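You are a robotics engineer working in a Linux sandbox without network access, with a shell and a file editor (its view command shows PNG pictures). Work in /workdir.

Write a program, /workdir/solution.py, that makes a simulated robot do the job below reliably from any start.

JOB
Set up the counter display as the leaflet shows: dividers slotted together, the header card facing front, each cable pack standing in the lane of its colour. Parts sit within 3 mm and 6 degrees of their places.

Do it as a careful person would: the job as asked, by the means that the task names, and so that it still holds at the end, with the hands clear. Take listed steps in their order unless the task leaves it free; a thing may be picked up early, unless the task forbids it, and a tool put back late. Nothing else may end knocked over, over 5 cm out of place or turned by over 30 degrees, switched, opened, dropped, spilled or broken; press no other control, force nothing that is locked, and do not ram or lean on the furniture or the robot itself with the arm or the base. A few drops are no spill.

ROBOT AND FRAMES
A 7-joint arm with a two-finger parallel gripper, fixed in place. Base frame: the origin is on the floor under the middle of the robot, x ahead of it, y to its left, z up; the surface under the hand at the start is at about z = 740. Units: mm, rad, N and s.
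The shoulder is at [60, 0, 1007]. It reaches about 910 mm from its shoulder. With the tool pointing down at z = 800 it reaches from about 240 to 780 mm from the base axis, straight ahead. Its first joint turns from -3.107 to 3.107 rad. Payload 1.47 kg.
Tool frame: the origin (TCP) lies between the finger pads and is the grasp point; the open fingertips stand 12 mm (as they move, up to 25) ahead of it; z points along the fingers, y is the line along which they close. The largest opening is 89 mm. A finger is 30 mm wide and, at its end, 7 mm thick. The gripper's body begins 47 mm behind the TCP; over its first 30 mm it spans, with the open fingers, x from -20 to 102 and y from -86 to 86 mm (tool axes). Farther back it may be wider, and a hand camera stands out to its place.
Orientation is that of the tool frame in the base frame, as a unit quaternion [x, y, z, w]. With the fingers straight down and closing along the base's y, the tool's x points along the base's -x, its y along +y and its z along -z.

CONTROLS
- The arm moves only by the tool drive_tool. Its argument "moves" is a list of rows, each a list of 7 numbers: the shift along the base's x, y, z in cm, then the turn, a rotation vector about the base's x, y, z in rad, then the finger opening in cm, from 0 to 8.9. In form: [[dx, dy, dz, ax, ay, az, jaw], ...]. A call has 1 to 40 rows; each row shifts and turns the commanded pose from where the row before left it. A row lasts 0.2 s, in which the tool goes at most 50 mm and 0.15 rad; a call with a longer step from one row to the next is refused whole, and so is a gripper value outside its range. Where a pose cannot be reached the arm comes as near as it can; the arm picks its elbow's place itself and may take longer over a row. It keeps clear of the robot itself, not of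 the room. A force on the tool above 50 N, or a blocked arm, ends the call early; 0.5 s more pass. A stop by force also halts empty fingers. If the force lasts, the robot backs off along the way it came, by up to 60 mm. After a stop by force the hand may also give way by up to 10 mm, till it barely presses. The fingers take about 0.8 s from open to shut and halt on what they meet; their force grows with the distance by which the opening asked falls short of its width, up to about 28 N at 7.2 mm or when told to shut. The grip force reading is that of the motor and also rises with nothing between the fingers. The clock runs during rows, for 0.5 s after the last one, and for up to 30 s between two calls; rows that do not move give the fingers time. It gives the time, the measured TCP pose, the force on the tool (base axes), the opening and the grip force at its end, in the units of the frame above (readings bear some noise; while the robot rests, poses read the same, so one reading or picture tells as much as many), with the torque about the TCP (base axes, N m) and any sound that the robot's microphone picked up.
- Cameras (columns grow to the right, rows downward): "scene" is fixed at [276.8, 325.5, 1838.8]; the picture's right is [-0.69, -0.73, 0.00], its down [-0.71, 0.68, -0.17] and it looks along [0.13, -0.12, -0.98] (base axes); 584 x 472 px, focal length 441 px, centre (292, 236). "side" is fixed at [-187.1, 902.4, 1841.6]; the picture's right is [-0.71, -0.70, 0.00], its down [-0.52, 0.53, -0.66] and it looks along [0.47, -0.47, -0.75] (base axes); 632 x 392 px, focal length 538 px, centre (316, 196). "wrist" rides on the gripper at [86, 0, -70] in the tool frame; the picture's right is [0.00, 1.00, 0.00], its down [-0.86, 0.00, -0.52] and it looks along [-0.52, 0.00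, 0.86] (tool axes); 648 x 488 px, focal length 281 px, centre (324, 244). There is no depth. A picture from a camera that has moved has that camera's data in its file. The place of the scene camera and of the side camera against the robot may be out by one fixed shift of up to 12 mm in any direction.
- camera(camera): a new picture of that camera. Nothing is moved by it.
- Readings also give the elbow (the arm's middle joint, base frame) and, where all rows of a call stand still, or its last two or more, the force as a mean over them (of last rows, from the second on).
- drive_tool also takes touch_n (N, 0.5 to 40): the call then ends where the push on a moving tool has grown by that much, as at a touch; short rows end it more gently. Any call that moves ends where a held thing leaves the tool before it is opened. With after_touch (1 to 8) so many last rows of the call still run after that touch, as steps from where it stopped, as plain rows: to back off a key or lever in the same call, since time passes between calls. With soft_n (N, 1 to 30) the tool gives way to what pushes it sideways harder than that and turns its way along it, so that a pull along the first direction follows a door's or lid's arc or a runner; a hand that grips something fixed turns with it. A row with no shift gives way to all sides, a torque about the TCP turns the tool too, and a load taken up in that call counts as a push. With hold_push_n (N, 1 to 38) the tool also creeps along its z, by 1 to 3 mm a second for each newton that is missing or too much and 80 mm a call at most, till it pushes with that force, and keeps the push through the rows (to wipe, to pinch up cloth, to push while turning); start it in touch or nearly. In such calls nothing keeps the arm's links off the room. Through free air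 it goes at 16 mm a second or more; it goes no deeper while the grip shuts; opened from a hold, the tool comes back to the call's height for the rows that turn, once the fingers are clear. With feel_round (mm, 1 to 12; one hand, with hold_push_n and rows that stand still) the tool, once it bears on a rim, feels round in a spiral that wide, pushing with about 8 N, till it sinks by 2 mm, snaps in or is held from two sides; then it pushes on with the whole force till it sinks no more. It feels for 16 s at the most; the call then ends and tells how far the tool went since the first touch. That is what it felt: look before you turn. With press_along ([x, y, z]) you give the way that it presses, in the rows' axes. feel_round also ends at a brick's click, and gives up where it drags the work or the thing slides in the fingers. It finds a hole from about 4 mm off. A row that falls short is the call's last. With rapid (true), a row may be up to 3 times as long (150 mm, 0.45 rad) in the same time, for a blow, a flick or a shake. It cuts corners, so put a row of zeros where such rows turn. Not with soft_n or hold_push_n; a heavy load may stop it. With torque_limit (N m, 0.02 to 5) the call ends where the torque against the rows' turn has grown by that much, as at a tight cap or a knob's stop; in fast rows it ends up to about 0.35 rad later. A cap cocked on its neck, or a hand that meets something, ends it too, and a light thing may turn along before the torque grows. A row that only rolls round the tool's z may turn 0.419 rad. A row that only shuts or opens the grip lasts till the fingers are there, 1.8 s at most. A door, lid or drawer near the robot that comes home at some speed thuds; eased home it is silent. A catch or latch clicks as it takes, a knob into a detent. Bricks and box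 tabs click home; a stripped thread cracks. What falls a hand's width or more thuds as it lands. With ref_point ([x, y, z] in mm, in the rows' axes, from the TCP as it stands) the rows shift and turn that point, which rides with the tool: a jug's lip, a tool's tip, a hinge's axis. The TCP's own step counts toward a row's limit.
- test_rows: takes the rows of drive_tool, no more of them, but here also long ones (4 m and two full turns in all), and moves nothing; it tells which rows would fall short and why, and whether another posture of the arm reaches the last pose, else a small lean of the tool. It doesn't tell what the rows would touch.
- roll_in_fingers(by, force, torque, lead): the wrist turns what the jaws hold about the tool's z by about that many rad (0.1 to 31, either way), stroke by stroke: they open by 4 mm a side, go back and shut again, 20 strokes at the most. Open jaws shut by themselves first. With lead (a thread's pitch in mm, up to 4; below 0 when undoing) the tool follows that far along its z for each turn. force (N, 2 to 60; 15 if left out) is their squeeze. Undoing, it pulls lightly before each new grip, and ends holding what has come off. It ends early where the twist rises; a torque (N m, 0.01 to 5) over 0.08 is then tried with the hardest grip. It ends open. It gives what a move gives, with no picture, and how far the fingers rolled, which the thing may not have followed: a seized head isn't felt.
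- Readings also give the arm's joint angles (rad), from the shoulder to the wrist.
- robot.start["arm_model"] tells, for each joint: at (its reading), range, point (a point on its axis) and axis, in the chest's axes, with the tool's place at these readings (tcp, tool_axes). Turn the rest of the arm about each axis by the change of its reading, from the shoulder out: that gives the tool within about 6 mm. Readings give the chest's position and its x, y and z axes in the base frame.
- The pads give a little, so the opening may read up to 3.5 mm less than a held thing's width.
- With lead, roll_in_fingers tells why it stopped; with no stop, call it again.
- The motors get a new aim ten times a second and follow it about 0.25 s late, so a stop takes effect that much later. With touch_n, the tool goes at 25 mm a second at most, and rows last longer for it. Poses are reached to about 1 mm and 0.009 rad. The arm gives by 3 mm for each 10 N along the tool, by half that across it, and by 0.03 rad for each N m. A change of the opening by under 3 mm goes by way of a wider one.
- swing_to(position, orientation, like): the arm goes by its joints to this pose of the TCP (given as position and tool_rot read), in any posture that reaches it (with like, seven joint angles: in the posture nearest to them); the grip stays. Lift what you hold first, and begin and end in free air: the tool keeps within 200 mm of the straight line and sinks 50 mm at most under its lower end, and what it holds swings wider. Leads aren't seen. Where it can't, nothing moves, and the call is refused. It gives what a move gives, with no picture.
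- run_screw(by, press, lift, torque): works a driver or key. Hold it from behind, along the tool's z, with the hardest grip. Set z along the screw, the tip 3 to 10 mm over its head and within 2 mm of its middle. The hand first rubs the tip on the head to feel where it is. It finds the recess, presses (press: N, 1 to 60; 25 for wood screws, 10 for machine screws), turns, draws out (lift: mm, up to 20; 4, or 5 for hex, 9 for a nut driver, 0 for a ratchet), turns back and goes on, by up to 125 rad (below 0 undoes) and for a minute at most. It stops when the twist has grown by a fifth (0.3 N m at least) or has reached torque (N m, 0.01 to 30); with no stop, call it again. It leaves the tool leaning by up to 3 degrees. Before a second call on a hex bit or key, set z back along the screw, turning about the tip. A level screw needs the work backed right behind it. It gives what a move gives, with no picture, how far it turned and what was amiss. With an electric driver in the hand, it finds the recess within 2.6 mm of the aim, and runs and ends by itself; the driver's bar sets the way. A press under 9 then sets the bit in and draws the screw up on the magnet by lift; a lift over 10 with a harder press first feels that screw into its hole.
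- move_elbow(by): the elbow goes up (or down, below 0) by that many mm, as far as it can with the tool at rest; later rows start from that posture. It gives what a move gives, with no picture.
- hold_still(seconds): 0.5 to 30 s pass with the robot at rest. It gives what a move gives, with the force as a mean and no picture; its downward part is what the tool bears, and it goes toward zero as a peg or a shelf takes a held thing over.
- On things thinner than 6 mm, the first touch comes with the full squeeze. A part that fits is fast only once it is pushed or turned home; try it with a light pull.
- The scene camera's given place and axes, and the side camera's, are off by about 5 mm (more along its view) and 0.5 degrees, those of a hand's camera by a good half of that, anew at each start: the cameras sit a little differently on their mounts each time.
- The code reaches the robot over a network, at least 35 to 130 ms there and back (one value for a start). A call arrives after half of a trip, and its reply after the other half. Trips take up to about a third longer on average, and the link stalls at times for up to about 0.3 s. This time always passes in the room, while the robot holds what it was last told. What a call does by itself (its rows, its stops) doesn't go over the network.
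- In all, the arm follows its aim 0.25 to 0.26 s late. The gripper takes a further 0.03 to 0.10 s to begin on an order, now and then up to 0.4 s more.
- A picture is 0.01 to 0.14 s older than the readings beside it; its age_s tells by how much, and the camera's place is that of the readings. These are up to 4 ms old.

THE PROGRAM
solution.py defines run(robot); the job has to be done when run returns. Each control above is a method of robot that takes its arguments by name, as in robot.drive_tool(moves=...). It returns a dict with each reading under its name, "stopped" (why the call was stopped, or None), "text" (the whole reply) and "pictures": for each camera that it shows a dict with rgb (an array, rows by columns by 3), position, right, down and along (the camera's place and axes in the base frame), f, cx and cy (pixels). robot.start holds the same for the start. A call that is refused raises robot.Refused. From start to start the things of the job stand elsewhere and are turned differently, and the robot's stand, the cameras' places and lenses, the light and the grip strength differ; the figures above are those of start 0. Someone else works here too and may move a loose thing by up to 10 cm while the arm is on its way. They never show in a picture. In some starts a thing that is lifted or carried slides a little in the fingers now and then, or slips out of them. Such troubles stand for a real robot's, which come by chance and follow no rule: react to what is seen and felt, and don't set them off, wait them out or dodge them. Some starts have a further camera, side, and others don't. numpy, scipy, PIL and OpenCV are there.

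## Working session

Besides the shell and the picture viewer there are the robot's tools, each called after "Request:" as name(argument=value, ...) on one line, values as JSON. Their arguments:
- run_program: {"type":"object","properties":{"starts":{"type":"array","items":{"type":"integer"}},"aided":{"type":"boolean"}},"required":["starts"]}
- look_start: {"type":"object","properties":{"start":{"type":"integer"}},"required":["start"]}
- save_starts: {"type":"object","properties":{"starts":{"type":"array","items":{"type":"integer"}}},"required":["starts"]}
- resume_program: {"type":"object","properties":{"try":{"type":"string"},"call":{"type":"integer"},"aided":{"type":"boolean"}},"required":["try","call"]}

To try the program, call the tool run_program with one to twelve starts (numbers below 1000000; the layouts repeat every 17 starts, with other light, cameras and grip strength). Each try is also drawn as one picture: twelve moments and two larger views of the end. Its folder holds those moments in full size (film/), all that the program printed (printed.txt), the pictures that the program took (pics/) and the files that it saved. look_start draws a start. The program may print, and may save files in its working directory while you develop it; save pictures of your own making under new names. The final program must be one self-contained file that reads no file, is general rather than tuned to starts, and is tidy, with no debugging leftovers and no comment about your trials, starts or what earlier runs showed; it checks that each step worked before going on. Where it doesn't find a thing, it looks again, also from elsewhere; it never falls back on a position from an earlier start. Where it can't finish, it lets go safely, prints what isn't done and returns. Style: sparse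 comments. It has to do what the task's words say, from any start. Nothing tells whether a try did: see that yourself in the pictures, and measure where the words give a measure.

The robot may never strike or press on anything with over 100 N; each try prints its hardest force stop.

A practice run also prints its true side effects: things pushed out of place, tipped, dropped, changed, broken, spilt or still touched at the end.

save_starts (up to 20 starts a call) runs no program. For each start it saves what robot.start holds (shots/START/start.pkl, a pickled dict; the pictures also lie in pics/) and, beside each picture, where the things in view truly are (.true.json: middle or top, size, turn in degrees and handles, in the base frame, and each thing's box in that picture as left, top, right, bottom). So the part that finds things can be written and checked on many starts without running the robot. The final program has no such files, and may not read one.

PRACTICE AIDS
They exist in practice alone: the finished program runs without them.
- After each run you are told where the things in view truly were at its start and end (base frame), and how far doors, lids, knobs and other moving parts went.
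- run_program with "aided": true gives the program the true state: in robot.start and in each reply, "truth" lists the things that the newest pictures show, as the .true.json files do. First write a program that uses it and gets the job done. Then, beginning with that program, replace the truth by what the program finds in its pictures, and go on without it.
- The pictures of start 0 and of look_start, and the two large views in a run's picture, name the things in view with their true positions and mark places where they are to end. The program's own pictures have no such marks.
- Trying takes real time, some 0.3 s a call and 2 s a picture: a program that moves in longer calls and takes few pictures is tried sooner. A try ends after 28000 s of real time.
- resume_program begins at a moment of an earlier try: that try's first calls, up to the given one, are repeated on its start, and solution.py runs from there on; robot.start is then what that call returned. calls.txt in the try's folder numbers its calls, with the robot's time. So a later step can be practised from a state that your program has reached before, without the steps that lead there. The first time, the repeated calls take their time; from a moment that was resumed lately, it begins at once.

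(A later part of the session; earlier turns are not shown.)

View /workdir/runs/033_start279/film.png

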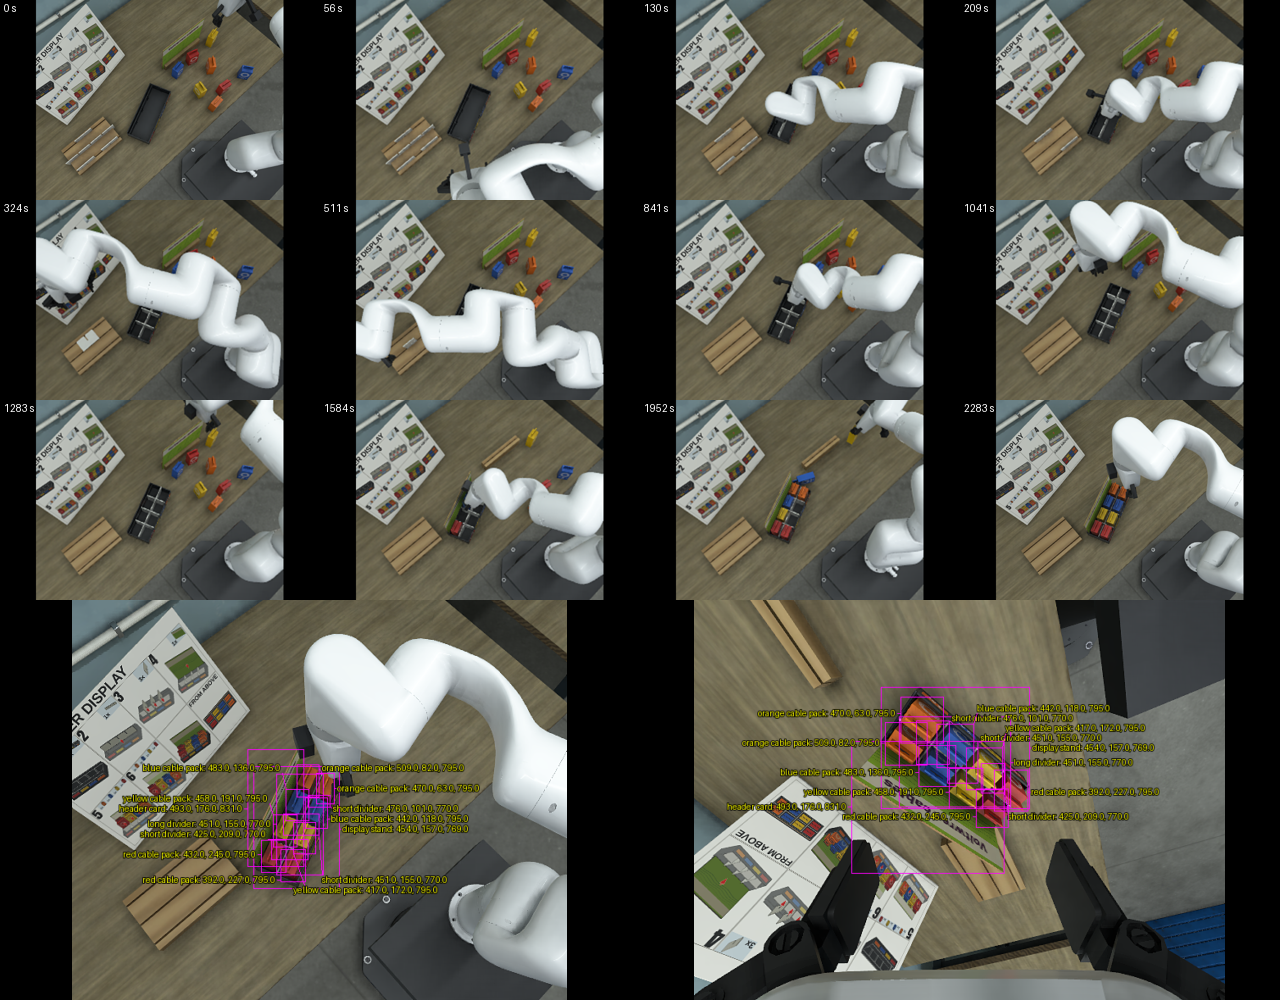

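```bash
cd /workdir; grep -H "" runs/03[23]_*/printed.txt | grep -v "is set up" | sed 's/runs\///; s/\/printed.txt//' | sort | uniq -c; echo; head -5 runs/033_start276/calls.txt | cut -c1-250; ls runs/033_start276/pics | wc -l; grep -n "met something" -B25 -A12 dev/p6_job.py
```

```text
      1 032_start259:Trying again: the hand met something near the yellow cable pack.
      1 032_start259:Trying again: the part slipped out.
      1 032_start261:Trying again: the part slipped out.
      2 032_start263:Trying again: the part slipped out.
      1 032_start264:Trying again: the yellow cable pack is not where it was.
      1 033_start272:Trying again: the part slipped out.
      2 033_start274:Trying again: the part slipped out.
      1 033_start276:Trying again: the hand met something near the yellow cable pack.
      1 033_start276:Trying again: the part slipped out.
      1 033_start276:Trying again: the red cable pack is not where it was.
      6 033_start279:Trying again: the part slipped out.
      1 033_start279:Trying again: the short divider does not go in.
      3 033_start280:Trying again: the part slipped out.
      1 033_start281:Trying again: the part slipped out.

1 0.8 s drive_tool
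2 3.6 s swing_to
3 5.5 s swing_to
4 5.6 s camera
5 7.6 s swing_to
234
194-        self.arm.jaw = plan.grip.jaws[0]
195-        self.arm.go(shifted(plan.pick, plan.way_in), step=5, touch_n=6)
196-        self.arm.trim(shifted(plan.pick, plan.way_in), [(0, 0, 25)], 0.8)
197-
198-    def grasp(self, plan):
199-        arm, part, grip = self.arm, plan.part, plan.grip
200-        if part.standing and plan.final:
201-            self.approach(plan)
202-            arm.grip(grip.jaws[0])
203-            arm.glide(shifted(plan.pick, 1.6 * plan.way_in), shifted(plan.pick, plan.way_in), step=12)
204-        else:
205-            self.reach(plan)
206-        stop = plan.pick @ frame((0, 0, -7 * grip.by_edges))
207-        if went := arm.line(stop, step=5 if part.standing else 2.5, touch_n=4):
208-            arm.trim(stop, [(0, 0, 25)], 0.8)
209-            if grip.by_edges:
210-                arm.line(arm.aim @ frame((0, 0, 12)), step=0.6, touch_n=3)
211-            arm.grip(max(grip.width - 12, 0))
212-        # The pads square the part up and centre it; in their plane it stays as it was.
213-        off = twist(inv(arm.pose) @ plan.pick) * (1, 0, 1, 0, 1, 0)
214-        self.hold = frame(off[:3], off[3:]) @ inv(grip.tool)
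215-        held = went and max(0.5 * grip.width, grip.width - 5) < arm.opening < grip.width + 2 + 1.5 * grip.gape
216-        if not held or grip.gape and not self.tip_up(part):
217-            arm.grip(grip.jaws[0])
218-            arm.line(shifted(arm.aim if went else plan.pick, plan.way_in), step=5, touch_n=8)
219:            raise Trouble(f"the {part} was not gripped" if went else f"the hand met something near the {part}")
220-        self.plan = plan
221-
222-    def tip_up(self, part):
223-        """Raises a plate about its far edge till it is in line with the fingers; tells whether that went well."""
224-        start = self.arm.aim
225-        turn, span = turn_of(start @ self.hold @ inv(part.pose)), 2 * (part.middle - start[:3, 3])
226-        arc = [span - apply(frame(turn=share * turn), (1 + 0.03 * share) * span) for share in np.linspace(0, 1, 25)]
227-        if went := self.arm.line(*(shifted(start, shift) for shift in arc), touch_n=15):
228-            part.pose = self.arm.pose @ self.hold
229-        return went
230-
231-    def see_hold(self, view, slack, slides, least=0.0):
```

View /workdir/runs/033_start276/film.png

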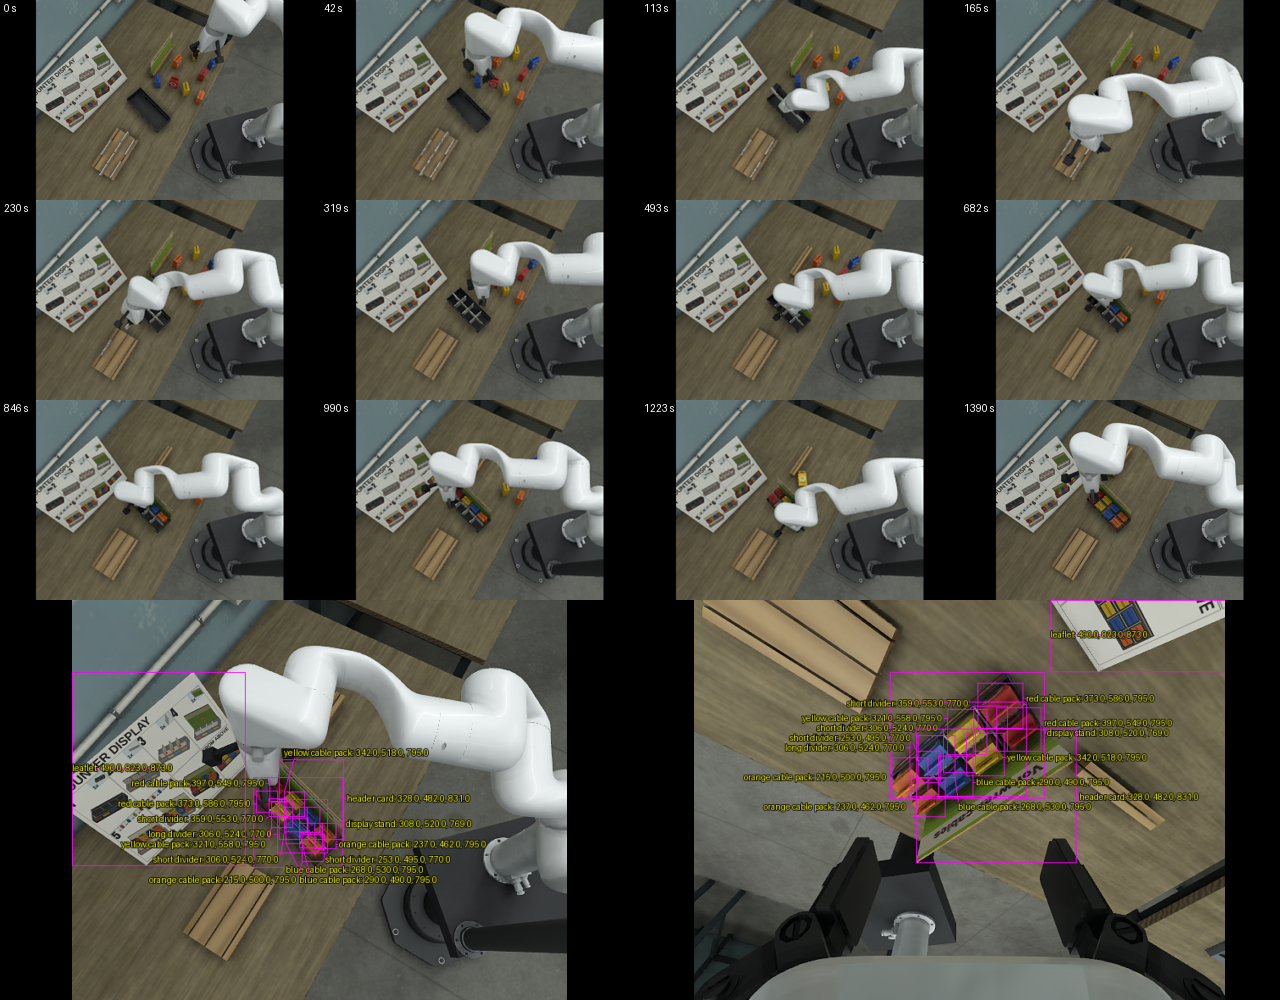

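```bash
cd /workdir && sed -n 1,460p dev/p6_job.py
```

```text
# The job.

NEEDED = [(RACK, "wood", 1), (LONG, "white", 1), (SHORT, "white", 3), (CARD, "green", 1),
          *((PACK, colour, 2) for colour in COLOURS)]
SWEEPS = [(540, 90, range(-50, 101, 25)), (370, -90, range(85, -66, -25)),
          (440, 90, range(-62, 100, 25)), (620, -90, range(88, -63, -25))]
PATIENCE, TRIES = 12, 14
LOOKOUT, ALL_ROUND = 965.0, rad([-135, -45, 45, 135])
HOVER, ENTERED = 72.0, 32.0
FEELERS = [(0, 0), (0, 0), (0, 0), (1.2, 0), (-1.2, 0), (0, 1.2), (0, -1.2), (2.2, 0), (-2.2, 0), (0, 0)]


class Job:
    def __init__(self, robot):
        self.robot, self.arm = robot, Arm(robot)
        self.lens = Lens(robot.start["pictures"]["wrist"], self.arm.pose)
        self.stand = self.table = self.plan = self.hold = self.spot = None
        self.things, self.lost, self.steps, self.failed = [], [], [], []

    @property
    def places(self):
        return [place for step in self.steps for place in step]

    @property
    def loose(self):
        placed = [place.part for place in self.places]
        return [thing for thing in self.things if thing.kind in PARTS and thing not in placed]

    @property
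    def scene(self):
        return Scene(self.things, self.table, self.arm.chain, self.failed)

    def assign(self, place, part):
        self.stand.riders = [rider for rider in self.stand.riders if rider is not place.part] + [part] * bool(part)
        place.part = part

    # Looking

    def look(self):
        picture = self.robot.camera(camera="wrist")["pictures"]["wrist"]
        return View(picture, self.arm.pose, self.arm.opening, self.lens)

    def look_from(self, pose):
        while crowding(within_reach(pose), UP, OPEN, self.things) > 1:
            pose = shifted(pose, 30 * UP)
        self.arm.jaw = OPEN
        self.arm.go(within_reach(pose))
        return self.look()

    def tour(self, poses):
        """Views from those of some poses that the arm gets to."""
        views = []
        for pose in poses:
            with suppress(Trouble):
                views.append(self.look_from(pose))
        return views or [self.look()]

    def sweep(self, r, turn, angles):
        return self.tour(self.lens.aimed(polar(r, a, TABLE), a + rad(turn), rad(25), 460) for a in rad(angles))

    def look_around(self, target, headings, height=LOOKOUT):
        distance = (height - self.lens.aimed(target, 0, 0, 1)[2, 3]) / self.lens.mount[2, 2]
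        rolls = np.clip(np.sort(wrap(azimuth(target) - headings)), -2.8, 2.8)
        return self.tour(self.lens.aimed(target, azimuth(target) - roll, 0, distance) for roll in rolls)

    def take_stock(self):
        """Sweeps the table till the stand and all parts are found."""
        views = []
        for sweep in SWEEPS:
            views += self.sweep(*sweep)
            if not self.stand:
                self.lens.set_balance(views)
                self.find_stand(views)
            if self.stand and sweep is not SWEEPS[0] and self.find_parts(views):
                break
        if not self.stand:
            raise Trouble("the stand was not found")
        self.table = bare_table(views, self.things)
        self.things += leaflets(self.table, self.things)
        for part in list(self.lost):
            self.find_again(part, views)

    def find_stand(self, views):
        """The stand is the dark box with four coloured labels; it also serves to calibrate the camera."""
        for _, box in search(views, STAND, "dark", []):
            close = self.look_around(box.middle, box.front + rad([0, 90, 180, 270])) if radius(box.middle) > 280 else []
            for pose in (box.pose, box.pose @ HALF_TURN) if close else ():
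                stand = replace(box, pose=pose)
                calibrate(self.lens, close, stand)
                lanes, clearness = read_labels(close, stand.pose)
                if clearness > 0.15:
                    stand.riders = [Thing(LABEL, c, stand.pose @ frame((x, FRONT, 0))) for x, c in zip(LANES, lanes)]
                    calibrate(self.lens, close + views, stand)
                    self.stand, self.things, self.steps = stand, [stand, *stand.riders], steps(stand, lanes)
                    return
                self.lens.mount = self.lens.given

    def find_parts(self, views):
        """Finds the parts that stand upright; tells whether that is all of them."""
        self.things, self.lost = [self.stand, *self.stand.riders], []
        for kind, paint, count in NEEDED:
            found = [thing for score, thing in search(views, kind, paint, self.things) if score > 0.13][:count]
            for rack, part in itertools.product(self.things, found):
                if (rack.kind, kind) == (RACK, LONG):
                    # A groove looks much like the rack's edge; the divider shows which is which.
                    rack.pose = rack.pose @ frame((0, wrap(apply(inv(rack.pose), part.middle)[1], 50), 0))
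            self.things += found + [Thing(HOLDER, "wood", card.pose) for card in found if kind is CARD]
            self.lost += [Thing(kind, paint, self.stand.pose) for _ in range(count - len(found)) if kind in PARTS]
        return not self.lost

    def follow_stand(self, views, things=None):
        """Keeps up with small shifts of the stand; tells whether it is still seen there."""
        pose, share = fit(views, self.stand, things or self.things, ON_TABLE)
        if share > 0.45:
            self.stand.move(pose)
        return share > 0.45

    def find_stand_again(self):
        def fitted(start):
            stand.move(start)
            stand.move(fit(views, stand, self.things, ON_TABLE, (14, 8))[0])
            return fit(views, stand, self.things, ON_TABLE, (4, 2))

        stand, old = self.stand, self.stand.pose
        views = self.look_around(stand.middle, azimuth(stand.middle) + ALL_ROUND, CRUISE)
        for sweep in SWEEPS:
            starts = [old] + [pose for _, pose in peaks(footprints(views, STAND, "any"), STAND, [], 8)]
            pose, share = max(map(fitted, starts + [pose @ HALF_TURN for pose in starts]), key=lambda result: result[1])
            stand.move(pose if share > 0.45 else old)
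            if share > 0.45:
                return
            views += self.sweep(*sweep)
        raise Trouble("the stand was not found again")

    def find_again(self, part, views):
        """Finds a part that has fallen or been moved: in these views or in sweeps, then from close by."""
        covered = any(not other.standing and other.gap(part.hull) < 10 for other in self.loose)
        for sweep, enough in zip(SWEEPS, (0.4, 0.35, 0.3, 0.25)):
            pose, score = locate(views, part, self.things, self.table)
            if score > 0.2:
                seen = replace(part, pose=pose)
                height = max(seen.hull[:, 2].max() + 60, LOOKOUT)
                close = self.look_around(seen.middle, azimuth(seen.middle) + ALL_ROUND, height)
                pose, score = locate(close, seen, self.things, self.table, 50)
            if score > enough or covered:
                part.pose = pose if score > enough else part.pose
                self.lost.remove(part)
                self.things.append(part)
                return
            views = views + self.sweep(*sweep)
        raise Trouble(f"the {part} was not found again")

    def lose(self, part):
        self.things.remove(part)
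        self.lost.append(part)

    def review(self, spot):
        """Looks round a spot and finds again whatever is no longer where it was."""
        spot = np.array([*spot[:2], TABLE])
        views = self.look_around(spot, azimuth(spot) + ALL_ROUND, CRUISE - 40)
        near = [part for part in self.loose if np.linalg.norm((part.middle - spot)[:2]) < 220]
        doubt = self.stand.gap(spot[None]) < 150 and not self.follow_stand(views)
        for part in list(self.lost):
            self.find_again(part, views)
        if doubt and not self.follow_stand(views):
            self.find_stand_again()
        for part in self.loose:
            if part in near:
                pose, share = measure(views, part, self.things)
                if share > 0.45:
                    part.pose = pose
                else:
                    self.lose(part)
                    self.find_again(part, views)

    # Handling

    def approach(self, plan):
        """Measures a standing part from close by."""
        part = plan.part
        side = -part.pose[:3, 1]
        if part.kind is not CARD and side @ outward(part.pose) > 0:
            side = -side
        aside = {PACK: 0, CARD: 60}.get(part.kind, 40)
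        view = self.look_from(shifted(plan.pick, 80 * UP + aside * side))
        pose, share = measure([view], part, self.things)
        if share > 0.5:
            part.pose = pose
        else:
            part.doubt()

    def reach(self, plan):
        """Feels its way down to where the hand begins its way in to a part."""
        self.arm.jaw = plan.grip.jaws[0]
        self.arm.go(shifted(plan.pick, plan.way_in), step=5, touch_n=6)
        self.arm.trim(shifted(plan.pick, plan.way_in), [(0, 0, 25)], 0.8)

    def grasp(self, plan):
        arm, part, grip = self.arm, plan.part, plan.grip
        if part.standing and plan.final:
            self.approach(plan)
            arm.grip(grip.jaws[0])
            arm.glide(shifted(plan.pick, 1.6 * plan.way_in), shifted(plan.pick, plan.way_in), step=12)
        else:
            self.reach(plan)
        stop = plan.pick @ frame((0, 0, -7 * grip.by_edges))
        if went := arm.line(stop, step=5 if part.standing else 2.5, touch_n=4):
            arm.trim(stop, [(0, 0, 25)], 0.8)
            if grip.by_edges:
                arm.line(arm.aim @ frame((0, 0, 12)), step=0.6, touch_n=3)
            arm.grip(max(grip.width - 12, 0))
        # The pads square the part up and centre it; in their plane it stays as it was.
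        off = twist(inv(arm.pose) @ plan.pick) * (1, 0, 1, 0, 1, 0)
        self.hold = frame(off[:3], off[3:]) @ inv(grip.tool)
        held = went and max(0.5 * grip.width, grip.width - 5) < arm.opening < grip.width + 2 + 1.5 * grip.gape
        if not held or grip.gape and not self.tip_up(part):
            arm.grip(grip.jaws[0])
            arm.line(shifted(arm.aim if went else plan.pick, plan.way_in), step=5, touch_n=8)
            raise Trouble(f"the {part} was not gripped" if went else f"the hand met something near the {part}")
        self.plan = plan

    def tip_up(self, part):
        """Raises a plate about its far edge till it is in line with the fingers; tells whether that went well."""
        start = self.arm.aim
        turn, span = turn_of(start @ self.hold @ inv(part.pose)), 2 * (part.middle - start[:3, 3])
        arc = [span - apply(frame(turn=share * turn), (1 + 0.03 * share) * span) for share in np.linspace(0, 1, 25)]
        if went := self.arm.line(*(shifted(start, shift) for shift in arc), touch_n=15):
            part.pose = self.arm.pose @ self.hold
        return went

    def see_hold(self, view, slack, slides, least=0.0):
        """Measures how the part sits in the fingers; a level shift of its foot by under `least` is passed over."""
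        part = replace(self.plan.part, pose=self.arm.pose @ self.hold)
        others = [thing for thing in self.things if thing is not self.plan.part]
        pose, share = fit_from([view], part, others, slack, [shifted(part.pose, -slide * UP) for slide in slides])
        if share > (0.6 if least else 0.3) and np.linalg.norm((pose - part.pose)[:2, 3]) > least:
            self.hold = inv(self.arm.pose) @ pose

    def carry(self, goal):
        """Takes the held part above a tool pose, no higher than it needs to clear what is in the way."""
        arm, part = self.arm, self.plan.part
        arm.glide(shifted(arm.aim, 30 * UP), step=8)
        if self.plan.grip.by_edges:
            self.see_hold(self.look(), (2, 3, 0.5, 0.005, 0.005, 0.04), (0, -3, 3))
        points = np.vstack([apply(self.hold, part.kind.hull), *map(corners, hand_boxes(arm.opening))])

        def raised(T):
            return within_reach(shifted(T, (level - apply(T, points)[:, 2].min()) * UP))

        for level in TABLE + np.array([80, 130, 205, 285]):
            first, hops = raised(arm.aim), arm.hops(raised(goal), 0.3, raised)
            route = [first] + [pose for pose, _ in hops]
            swept = np.vstack([apply(between(a, b, share), points)
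                               for a, b in zip(route, route[1:]) for share in (0, 0.25, 0.5, 0.75, 1)])
            if min(thing.gap(swept) for thing in self.things if thing is not part) > 18:
                break
        arm.glide(way_up(arm.aim, first[2, 3])[0], first, step=16)
        arm.swing(hops)

    def take_aim(self, plan):
        """Sees how the part hangs and where the stand is; gives the tool pose that seats the part."""
        if plan.final:
            view = self.look()
            if plan.part.kind is PACK:
                self.see_hold(view, (0.7, 2, 4, 0.05, 0.01, 0.03), (0, 5, 10, 15), 6.5)
            part = replace(plan.part, pose=self.arm.pose @ self.hold)
            others = [thing for thing in self.things if thing is not plan.part] + [part]
            if part.kind in (LONG, SHORT):
                # A held divider lies in the tool's middle plane, so any offset seen is the camera's.
                pose, share = fit([view], part, others, (0, 0.5, 0, 0, 0, 0), (4, 2, 2))
                if share > 0.5:
                    self.lens.mount = shifted(self.lens.mount, (part.pose - pose)[:3, 3] @ self.arm.pose[:3, :3])
            if not self.follow_stand([view], others):
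                self.stand.doubt()
        return plan.goal @ inv(self.hold)

    def set_down(self, plan):
        arm, kind, base = self.arm, plan.part.kind, plan.place.base
        half = kind.size[0] / 2
        stride, force, torque = (20, 3, 1) if kind is PACK else (2.5, 4, 0.2)
        ahead = -45 * self.stand.pose[:3, 1] * (kind is PACK and plan.final)
        self.carry(shifted(plan.goal @ inv(self.hold), ahead))
        goal = self.take_aim(plan)
        arm.glide(way_up(goal, arm.aim[2, 3])[0], shifted(goal, HOVER * UP), step=16)
        # It counts as down when it is lower than anything that it can catch on; it may have slid in the fingers.
        down = max(plan.early + 2.5, 15 if kind is SHORT or base and base.kind is RACK else 28)
        along = 0.0
        for across, turn in FEELERS:
            goal = self.take_aim(plan) @ self.hold @ upright(along, across, 0, turn / half) @ inv(self.hold)
            arm.trim(shifted(goal, HOVER * UP), apply(self.hold, [(-half, 0, 0), (half, 0, 0)]), 0.5)
            if entered := arm.feel_down(shifted(goal, ENTERED * UP), stride, force, torque):
                arm.line(shifted(arm.aim, ((plan.early or -6) - ENTERED) * UP), step=1.2, touch_n=5)
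            if base and base is not self.stand and (arm.pose - goal)[2, 3] > down:
                arm.feel_round()
            if (arm.pose - goal)[2, 3] < down or entered and kind is CARD:
                if kind is PACK and plan.final:
                    arm.reseat(goal, apply(self.hold @ kind.pivot, [(0, 0, 0)]))
                plan.part.pose = plan.goal
                return self.release()
            along += 0.8 * np.clip(arm.torque @ (goal @ self.hold)[:3, 1] / 0.15, -1, 1) * plan.final
            arm.glide(shifted(arm.aim, (HOVER - (arm.pose - goal)[2, 3]) * UP), step=8)
        raise Trouble(f"the {plan.part} does not go in")

    def release(self):
        arm, jaw, self.plan = self.arm, self.plan.grip.jaws[1], None
        arm.grip(jaw)
        arm.glide(shifted(arm.aim, way_out(arm.aim, arm.aim @ self.hold)), step=8)
        arm.rise()

    def drag(self, plan):
        arm, part = self.arm, plan.part
        self.reach(plan)
        arm.line(shifted(plan.pick, 8 * UP), step=5, touch_n=3)
        arm.line(shifted(arm.aim, -16 * UP), step=1.5, touch_n=3)
        arm.press_along(((plan.goal @ part.kind.pivot)[:3, 3] - part.middle) * (1, 1, 0))
        part.pose = plan.goal
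        arm.rise()

    def move(self, plan):
        """Carries out a plan, and keeps in mind where and with which grip it fails."""
        part = plan.part
        part.handled += 1
        try:
            if plan.grip.width:
                self.grasp(plan)
                self.set_down(plan)
            else:
                self.drag(plan)
        except Trouble as why:
            self.spot = self.arm.pose[:3, 3]
            if not isinstance(why, Slip):
                self.failed.append(plan.drop if self.plan else plan.pick)
                if not (self.plan or part.standing):
                    part.barred += (plan.grip.width + plan.grip.gape,)
            raise
        for thing in self.things:
            thing.barred, thing.doubted = (), False

    def set_aside(self, part):
        """Moves a part to where it can be gripped better; tells whether there was a way."""
        homes = [place for place in self.places if not place.part]
        plan = detour(part, homes, self.scene)
        if plan:
            self.move(plan)
            self.review(part.middle)
        return bool(plan)

    def bring(self, places):
        """One move toward filling these places; parts that lie astray on the stand go first."""
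        for place, part in itertools.product(places, self.loose):
            if place.holds(part):
                return self.assign(place, part)
        loose = [part for part in self.loose if part.handled < PATIENCE]
        astray = [part for part in loose
                  if (np.abs(apply(inv(self.stand.pose), part.hull)[:, :2]) < (122, 48)).all(1).any()]
        wanted = [part for part in loose if any(place.takes(part) for place in places)]
        near = [part for part in loose if part.handled < 2 and part not in wanted
                and any(part.gap(other.hull) < 40 for other in wanted)]

        def unblocked(part, place, turn):
            column = np.vstack([apply(shifted(place.pose(), up * UP), part.kind.hull) for up in range(0, 60, 6)])
            return all(other.gap(column) > 0 for other in astray if other is not part)

        for parts in (astray, wanted, near):
            plan = choose(places, [part for part in parts if part in wanted], top_grips(places[0].kind),
                          self.scene, unblocked)
            if plan:
                self.move(plan)
                return self.assign(plan.place, plan.part)
            if any(self.set_aside(part) for part in parts):
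                return
        self.failed.clear()
        for part in wanted:
            self.spot, part.barred = part.middle, ()
        raise Trouble(f"there is no way to bring the {places[0].name}")

    def inspect(self, places):
        """Looks at the parts in these places and reopens those that are off."""
        self.spot, dividers = self.stand.middle, places[0].paint == "white"
        headings = self.stand.front + rad([-40, 140 if dividers else 40])
        views = self.look_around(self.stand.middle + 35 * UP, headings, LOOKOUT + 15)
        if not self.follow_stand(views):
            raise Trouble("the stand is not where it was")
        for place in places:
            part = place.part
            slack = (2, 2, 0, 0.03 * (part.kind is CARD), 0, 0.03)
            pose, share = fit(views, part, self.things, slack)
            if share < 0.5:
                starts = [shifted(part.pose, high * UP) for high in (5, 15, 25, 35)]
                raised, better = fit_from(views, part, self.things, (2, 2, 3, 0.03, 0.03, 0.03), starts)
                pose, share = (raised, better) if better > share + 0.15 else (pose, share)
            part.pose = righted(views, part, pose)
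            if share < 0.25 or not place.holds(part):
                self.assign(place, None)
            if share < 0.25:
                self.lose(part)
        if self.lost:
            raise Trouble(f"the {self.lost[0]} is not in its place")

    def withdraw(self):
        """Puts back what the hand holds and lifts it clear."""
        arm = self.arm
        with suppress(Trouble):
            if self.plan and arm.holding():
                part = self.plan.part
                rest = next((t for t in self.things if t.kind in GROOVES and t.gap(part.hull) < -5), None)
                origin = Place(part.kind, part.paint, rest, inv(rest.pose) @ part.pose if rest else part.pose)
                self.set_down(Plan(origin, part, self.plan.grip))
        with suppress(Trouble):
            if self.plan and arm.holding():
                arm.line(shifted(arm.aim, (TABLE - arm.aim[2, 3]) * UP), step=4, touch_n=4)
        if self.plan:
            part, held = self.plan.part, arm.pose @ self.hold
            if held[:3, 0] @ part.pose[:3, 0] < 0.8:
                part.pose = held
            self.lose(part)
            self.release()
        arm.rise()

    def fill(self, steps):
        """Does the last of these steps, and what has come undone of the others."""
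        dividers = steps[-1][0].paint == "white"
        shown = [place for step in steps for place in step if (place.paint == "white") == dividers]
        self.spot, troubled = self.stand.middle, False
        for _ in range(TRIES):
            try:
                if troubled:
                    self.withdraw()
                    self.review(self.spot)
                troubled = False
                for step in steps:
                    while empty := [place for place in step if not place.part]:
                        self.bring(empty)
                self.inspect(shown)
                if all(place.part for place in shown):
                    return
            except Trouble as why:
                print(f"Trying again: {why}.")
                troubled = True
        raise Trouble("a step would not work")


def run(robot):
    job = Job(robot)
    try:
        job.take_stock()
        for count in range(len(job.steps)):
            job.fill(job.steps[:count + 1])
    except Trouble as why:
        print(f"Stopped: {why}.")
    with suppress(Trouble):
        job.withdraw()
    undone = [place.name for place in job.places if not place.part] if job.steps else ["everything"]
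    print(f"Not done: {'; '.join(undone)}." if undone else "The display is set up.")
```

```bash
cd /workdir && ls runs/033_start276/pics | grep png | tr '\n' ' '; echo; awk '{printf "%s", ($4=="camera")? "\n"$1"@"$2" C ": ($4=="swing_to"? "s":($4=="drive_tool"?"d":substr($4,1,1)))}' runs/033_start276/calls.txt | tr '\n' '|' | cut -c1-6000; cat mont.py
```

```text
000_scene.png 000_side.png 000_wrist.png 005_wrist.png 007_wrist.png 009_wrist.png 012_wrist.png 014_wrist.png 016_wrist.png 018_wrist.png 022_wrist.png 027_wrist.png 032_wrist.png 037_wrist.png 041_wrist.png 043_wrist.png 045_wrist.png 048_wrist.png 050_wrist.png 052_wrist.png 055_wrist.png 061_wrist.png 076_wrist.png 079_wrist.png 108_wrist.png 113_wrist.png 118_wrist.png 129_wrist.png 132_wrist.png 159_wrist.png 170_wrist.png 172_wrist.png 200_wrist.png 212_wrist.png 214_wrist.png 240_wrist.png 245_wrist.png 249_wrist.png 259_wrist.png 261_wrist.png 291_wrist.png 295_wrist.png 300_wrist.png 311_wrist.png 314_wrist.png 330_wrist.png 342_wrist.png 344_wrist.png 357_wrist.png 368_wrist.png 370_wrist.png 386_wrist.png 397_wrist.png 400_wrist.png 404_wrist.png 410_wrist.png 414_wrist.png 420_wrist.png 426_wrist.png 432_wrist.png 442_wrist.png 452_wrist.png 466_wrist.png 470_wrist.png 474_wrist.png 478_wrist.png 482_wrist.png 487_wrist.png 491_wrist.png 495_wrist.png 499_wrist.png 503_wrist.png 508_wrist.png 512_wrist.png 521_wrist.png 525_wrist.png 529_wrist.png 534_wrist.png 538_wrist.png 548_wrist.png 550_wrist.png 584_wrist.png 588_wrist.png 592_wrist.png 596_wrist.png 600_wrist.png 612_wrist.png 614_wrist.png 627_wrist.png 632_wrist.png 636_wrist.png 651_wrist.png 655_wrist.png 659_wrist.png 663_wrist.png 668_wrist.png 672_wrist.png 676_wrist.png 680_wrist.png 684_wrist.png 697_wrist.png 699_wrist.png 712_wrist.png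 724_wrist.png 726_wrist.png 739_wrist.png 751_wrist.png 753_wrist.png 787_wrist.png 791_wrist.png 795_wrist.png 799_wrist.png 803_wrist.png 815_wrist.png 817_wrist.png 831_wrist.png 835_wrist.png 
dss|4@5.6 C s|6@7.7 C s|8@9.1 C s|10@11.2 C s|12@12.5 C s|14@14.1 C s|16@15.6 C sd|19@23.6 C dsd|23@30.4 C dsd|27@37.4 C dsd|31@43.9 C ds|34@52.4 C s|36@53.7 C s|38@55.2 C s|40@56.7 C s|42@58.8 C s|44@60.2 C s|46@62.3 C ssd|50@94.7 C ddddddddssss|63@112.0 C d|65@113.3 C ddddddddddddddddddddddsd|90@147.9 C dsd|94@156.0 C dsd|98@168.4 C ddddddsss|108@182.5 C d|110@184.7 C dddddddddddddddddddddsd|134@217.4 C ddddddsss|144@231.8 C d|146@233.8 C dddddddddddddddddddddddsd|172@267.4 C dddddddsss|183@281.8 C d|185@283.1 C dddddddddddddddddddddsd|209@311.3 C dsd|213@319.4 C dsd|217@329.8 C ddddddss|226@345.5 C d|228@347.4 C dddddddddddddddddddddddddsd|256@384.6 C dsd|260@390.5 C dsd|264@401.0 C ddddddssss|275@416.9 C d|277@420.7 C ddddddddddddsd|292@455.6 C ddddddssss|303@473.4 C d|305@476.8 C dddddddddsd|317@505.2 C ddddddsss|327@520.1 C d|329@524.2 C ddddddddddddsd|344@557.3 C ddddddssss|355@575.2 C d|357@579.4 C ddd|361@588.6 C ddddd|367@598.9 C ddd|371@607.8 C dddd|376@617.6 C ddddd|382@628.2 C ddddd|388@638.8 C dddddddd|397@651.9 C ddddddddd|407@666.3 C ddddddddddsd|420@691.6 C dsd|424@697.4 C dsd|428@705.5 C dsd|432@711.1 C dsd|436@716.3 C dsd|440@721.5 C dsd|444@727.2 C dsd|448@740.1 C dsd|452@746.9 C dsd|456@753.9 C dsd|460@760.7 C dsd|464@773.6 C ddddddsd|473@786.5 C dsd|477@791.7 C dsd|481@798.1 C dsd|485@803.3 C dsd|489@813.1 C dddddddss|499@827.4 C d|501@830.7 C dddddddddsdddddddssddddddddddsd|533@915.6 C dsd|537@920.3 C dsd|541@924.9 C dsd|545@929.8 C dsd|549@937.6 C ddddddssss|560@954.5 C d|562@957.8 C ddddddddddsd|575@983.6 C dsd|579@989.7 C dsd|583@1001.0 C ddddddssddddsd|598@1025.6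 C dsd|602@1030.3 C dsd|606@1034.8 C dsd|610@1039.4 C dsd|614@1053.6 C dsd|618@1060.1 C dsd|622@1067.1 C dsd|626@1074.0 C dsd|630@1088.4 C dddddddssss|642@1105.2 C d|644@1109.4 C ddddddddddsd|657@1136.6 C ddddddsssss|669@1153.6 C d|671@1157.7 C dddddddddsd|683@1185.5 C ddddddsssss|695@1202.2 C d|697@1206.5 C dddddddddddsdddddddsssdddddddsd|729@1313.0 C dsd|733@1317.7 C dsd|737@1322.2 C dsd|741@1327.0 C dsd|745@1334.5 C ddddddsssss|757@1352.5 C d|759@1355.7 C ddddddddddsd|772@1381.5 C dsd|776@1387.3 C d
import sys
from PIL import Image
def mont(files,out,cols=2,scale=1.0):
    ims=[Image.open(f).convert('RGB') if isinstance(f,str) else Image.fromarray(f) for f in files]
    ims=[i.resize((int(i.width*scale),int(i.height*scale)),Image.LANCZOS) for i in ims]
    w=max(i.width for i in ims);h=max(i.height for i in ims)
    W=Image.new('RGB',(w*cols,h*((len(ims)+cols-1)//cols)))
    for k,i in enumerate(ims): W.paste(i,((k%cols)*w,(k//cols)*h))
    W.save(out)
if __name__=='__main__':
    mont(sys.argv[4:],sys.argv[1],int(sys.argv[2]),float(sys.argv[3]))
```

```bash
cd /workdir && d=runs/033_start276/pics; python mont.py /tmp/m276.png 4 0.6 $d/386_wrist.png $d/397_wrist.png $d/400_wrist.png $d/414_wrist.png $d/432_wrist.png $d/452_wrist.png $d/466_wrist.png $d/474_wrist.png $d/478_wrist.png $d/512_wrist.png $d/521_wrist.png $d/538_wrist.png; sed -n 1,220p dev/p4_arm.py
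```

```text
# Motion: the empty hand swings by the joints at a safe height; parts are carried low, in short hops.

CRUISE = 1075.0


def stretch(T):
    """Shoulder-to-wrist distance that a tool pose needs; the arm has 648 mm."""
    r = apply(T, (0, 0, -247)) - SHOULDER
    along = r @ T[:3, 2]
    return np.hypot(along, np.linalg.norm(r - along * T[:3, 2]) - 76)


def outward(T):
    angle = azimuth(T[:3, 3])
    return np.array([np.cos(angle), np.sin(angle), 0])


def cramp(T):
    """How far the wrist is inside the circle where the elbow swings out behind the robot."""
    return max(290 - radius(apply(T, (0, 0, -247))), 0)


def within_reach(T):
    while stretch(T) > 625 and radius(T[:3, 3]) > 300:
        T = shifted(T, -5 * outward(T))
    return shifted(T, cramp(T) * outward(T))


def way_up(T, height=CRUISE):
    """Poses from T to a height: straight up as far as the arm easily goes, then aslant."""
    while T[2, 3] < min(height, CRUISE - min(2 * cramp(T), 90)) and stretch(shifted(T, 5 * UP)) < 643:
        T = shifted(T, 5 * UP)
    return [T, within_reach(shifted(T, max(height - T[2, 3], 0) * UP))]


def way_out(T, pose):
    """The shift that takes the hand off a part: mainly upward if that stands, else straight back."""
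    way = UP - T[2, 1] * T[:3, 1] - max(1 + 2.4 * T[2, 2], 0) * T[:3, 2]
    return 45 * way / np.linalg.norm(way) if stands(pose) else -65 * T[:3, 2]


class Chain:
    """The arm's kinematics, to choose postures with the elbow up and the joints off their ends."""

    def __init__(self, start, tool):
        model, chest = start["arm_model"], np.eye(4)
        chest[:3] = np.transpose([*start["chest axes"], start["chest position"]])
        self.tool, self.at, self.range = tool, np.array(model["at"]), np.transpose(model["range"])
        self.points, self.axes = apply(chest, model["point"]), np.array(model["axis"]) @ chest[:3, :3].T

    def links(self, joints):
        moves = [frame(point, axis * angle) @ frame(-point)
                 for point, axis, angle in zip(self.points, self.axes, joints - self.at)]
        return list(itertools.accumulate(moves, np.matmul))

    def forward(self, joints):
        return self.links(joints)[-1] @ self.tool

    def posture(self, goal):
        def errors(q):
            strain = np.maximum(np.abs(q - self.range.mean(0)) - np.ptp(self.range, axis=0) / 2 + 0.4, 0)
            return np.concatenate([twist(inv(goal) @ self.forward(q)) * (1, 1, 1, 300, 300, 300),
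                                   (q[2], 0.3 * q[4]), 6 * strain])
        angle = azimuth(apply(goal, (0, 0, -200)))
        guess = (angle, 0.1, 0, 1.7, 0, 1.3, np.clip(wrap(angle - heading_of(goal)), -2.8, 2.8))
        return least_squares(errors, guess, ftol=1e-4, max_nfev=60).x

    def forearm(self, joints):
        """Points from the elbow to the wrist, whose housing bulges to one side."""
        links = self.links(joints)
        wrist = apply(links[5], self.points[5] - np.outer((0, 38), self.axes[5]))
        return np.vstack(np.linspace(apply(links[3], self.points[3]), wrist, 8))

    def strain(self, goal, way, things):
        """A cost for a twisted arm on the way down to a pose; inf if it cannot get there or would hit something."""
        low, high = (self.posture(pose) for pose in (goal, way_up(goal)[1]))
        forearm = np.vstack([self.forearm(low) + shift for shift in (0, way)])
        if (np.abs(twist(inv(goal) @ self.forward(low)) * (1, 1, 1, 300, 300, 300)).max() > 3
                or (np.abs(low - self.range.mean(0)) > np.ptp(self.range, axis=0) / 2 - 0.12).any()
                or min(forearm[:, 2].min() - TABLE, *(thing.gap(forearm) for thing in things)) < 62):
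            return np.inf
        return 10 * max(abs(low[2]) - 0.5, abs(high[2]) - 0.5, 0) + 6 * max(np.abs(high - low).max() - 1.2, 0)


class Arm:
    """`pose` is where the tool is, `aim` where it was last sent."""

    def __init__(self, robot):
        self.robot = robot
        self.take(robot.start)
        self.chain = Chain(robot.start, self.pose)
        self.aim, self.jaw = self.pose, OPEN

    def take(self, reply):
        self.pose = frame(reply["position"], Rotation.from_quat(reply["tool_rot"]).as_rotvec())
        self.force, self.torque = np.array(reply["contact_force"]), np.array(reply["wrist_torque"])
        self.opening, self.joints = reply["grip_width"], np.array(reply["joint angles"])
        self.stopped = reply["stopped"]
        if self.stopped and "left the tool" in self.stopped:
            self.aim = self.pose
            raise Slip("the part slipped out")
        return not self.stopped

    def drive(self, rows, **options):
        moves = [[*map(float, row), self.jaw / 10] for row in rows]
        try:
            return self.take(self.robot.drive_tool(moves=moves, **options))
        except self.robot.Refused as why:
            self.aim = self.pose
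            raise Trouble(f"a move was refused ({why})") from why

    def line(self, *goals, step=25.0, **options):
        """Straight moves through some poses; tells whether they ran to their end."""
        poses = [self.aim]
        for goal in goals:
            start, move = poses[-1], twist(inv(poses[-1]) @ goal)
            count = int(np.ceil(max(np.linalg.norm(move[:3]) / step, np.linalg.norm(move[3:]) / 0.1) - 1e-6))
            poses += [between(start, goal, (k + 1) / count) for k in range(count)]
        rows = [[*(b - a)[:3, 3] / 10, *turn_of(b @ inv(a))] for a, b in zip(poses, poses[1:])]
        went = all(self.drive(rows[first:first + 40], **options) for first in range(0, len(rows), 40))
        there = went and np.linalg.norm((self.pose - poses[-1])[:3, 3]) < 14
        self.aim = poses[-1] if there else self.pose
        return there

    def glide(self, *goals, **options):
        """Straight moves through free air; where the joints run out high up, it swings the rest."""
        if not self.line(*goals, **options):
            if self.stopped or min(self.pose[2, 3], goals[-1][2, 3]) < TABLE + 200:
                raise Trouble(f"the arm did not get there ({self.stopped or 'out of reach'})")
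            self.swing(self.hops(goals[-1], 0.3))

    def hops(self, goal, stride, settle=None):
        """Poses with postures along the joints' way to a goal; `settle` sets the height of those between."""
        def not_lower(T):
            return shifted(T, max(min(goal[2, 3], self.pose[2, 3]) - T[2, 3], 0) * UP)

        end = self.chain.posture(goal)
        count = int(np.abs((end - self.joints) * (1, 1, 0.7, 1, 0.5, 1, 0.22)).max() // stride) + 1
        passed = np.linspace(self.joints, end, count + 1)[1:-1]
        return [((settle or not_lower)(self.chain.forward(joints)), joints) for joints in passed] + [(goal, end)]

    def swing(self, hops):
        for pose, joints in hops:
            try:
                went = self.take(self.robot.swing_to(
                    position=pose[:3, 3].tolist(), orientation=Rotation.from_matrix(pose[:3, :3]).as_quat().tolist(),
                    like=np.clip(joints, *self.chain.range).tolist()))
            except self.robot.Refused:
                went = self.line(pose)
            self.aim = pose if went else self.pose
            if not went:
                raise Trouble(f"the arm did not get there ({self.stopped or 'out of reach'})")

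    def rise(self):
        if self.aim[2, 3] < CRUISE - 6:
            self.glide(*way_up(self.aim))

    def go(self, goal, step=16.0, **options):
        """To any pose, by way of the safe height."""
        self.rise()
        above, gate = way_up(goal)
        self.swing(self.hops(gate, 1.3))
        self.glide(above, goal, step=step, **options)

    def nudge(self, goal, gain, **options):
        """Moves by what the readings lack to a goal: fully in height, by a share otherwise."""
        turned = frame(turn=gain * turn_of(goal @ inv(self.pose))) @ self.aim
        turned[:3, 3] = self.aim[:3, 3] + (goal - self.pose)[:3, 3] * (gain, gain, 1)
        return self.line(turned, **options)

    def beside(self, goal, points):
        """How far these points of the tool are, seen from above, from where they would be at the goal."""
        return np.abs(apply(self.pose - goal, points))[:, :2].max()

    def trim(self, goal, points, within):
        for _ in range(5):
            if self.beside(goal, points) < within or not self.nudge(goal, 0.8, step=3, touch_n=4):
                break

    def reseat(self, goal, points):
        """Lifts a little and touches down again if it has come down beside the goal."""
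        for _ in range(2):
            self.grip(self.jaw)
            if self.beside(goal, points) < 1:
                break
            self.line(shifted(self.aim, 6 * UP))
            self.trim(shifted(goal, (self.pose - goal)[2, 3] * UP), points, 0.5)
            self.line(shifted(self.aim, -9 * UP), step=1.2, touch_n=5)

    def feel_down(self, goal, stride, force, torque):
        """Comes straight down to a pose in short moves; tells whether nothing bore on the tool."""
        rest = self.force, self.torque
        for height in np.arange((self.pose - goal)[2, 3] - stride, -stride, -stride):
            went = self.nudge(shifted(goal, max(height, 0) * UP), 0.5, step=1.5, touch_n=12 if stride < 4 else force)
            if not went or (self.force - rest[0])[2] > force or np.linalg.norm(self.torque - rest[1]) > torque:
                return False
        return True

    def feel_round(self):
        """Bears lightly on a rim and feels round for the opening in it."""
        self.drive(np.zeros((2, 6)), hold_push_n=5, feel_round=4, press_along=[0, 0, -1])
        self.aim = self.pose

    def press_along(self, shift):
        """Moves level while it bears down lightly."""
        self.line(shifted(self.aim, shift), step=5, hold_push_n=6, press_along=[0, 0, -1])
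        self.aim = self.pose

    def grip(self, opening):
        self.jaw = float(opening)
        self.drive(np.zeros((1, 6)))

    def holding(self):
        self.grip(self.jaw)
        return self.opening > self.jaw + 1.5
```

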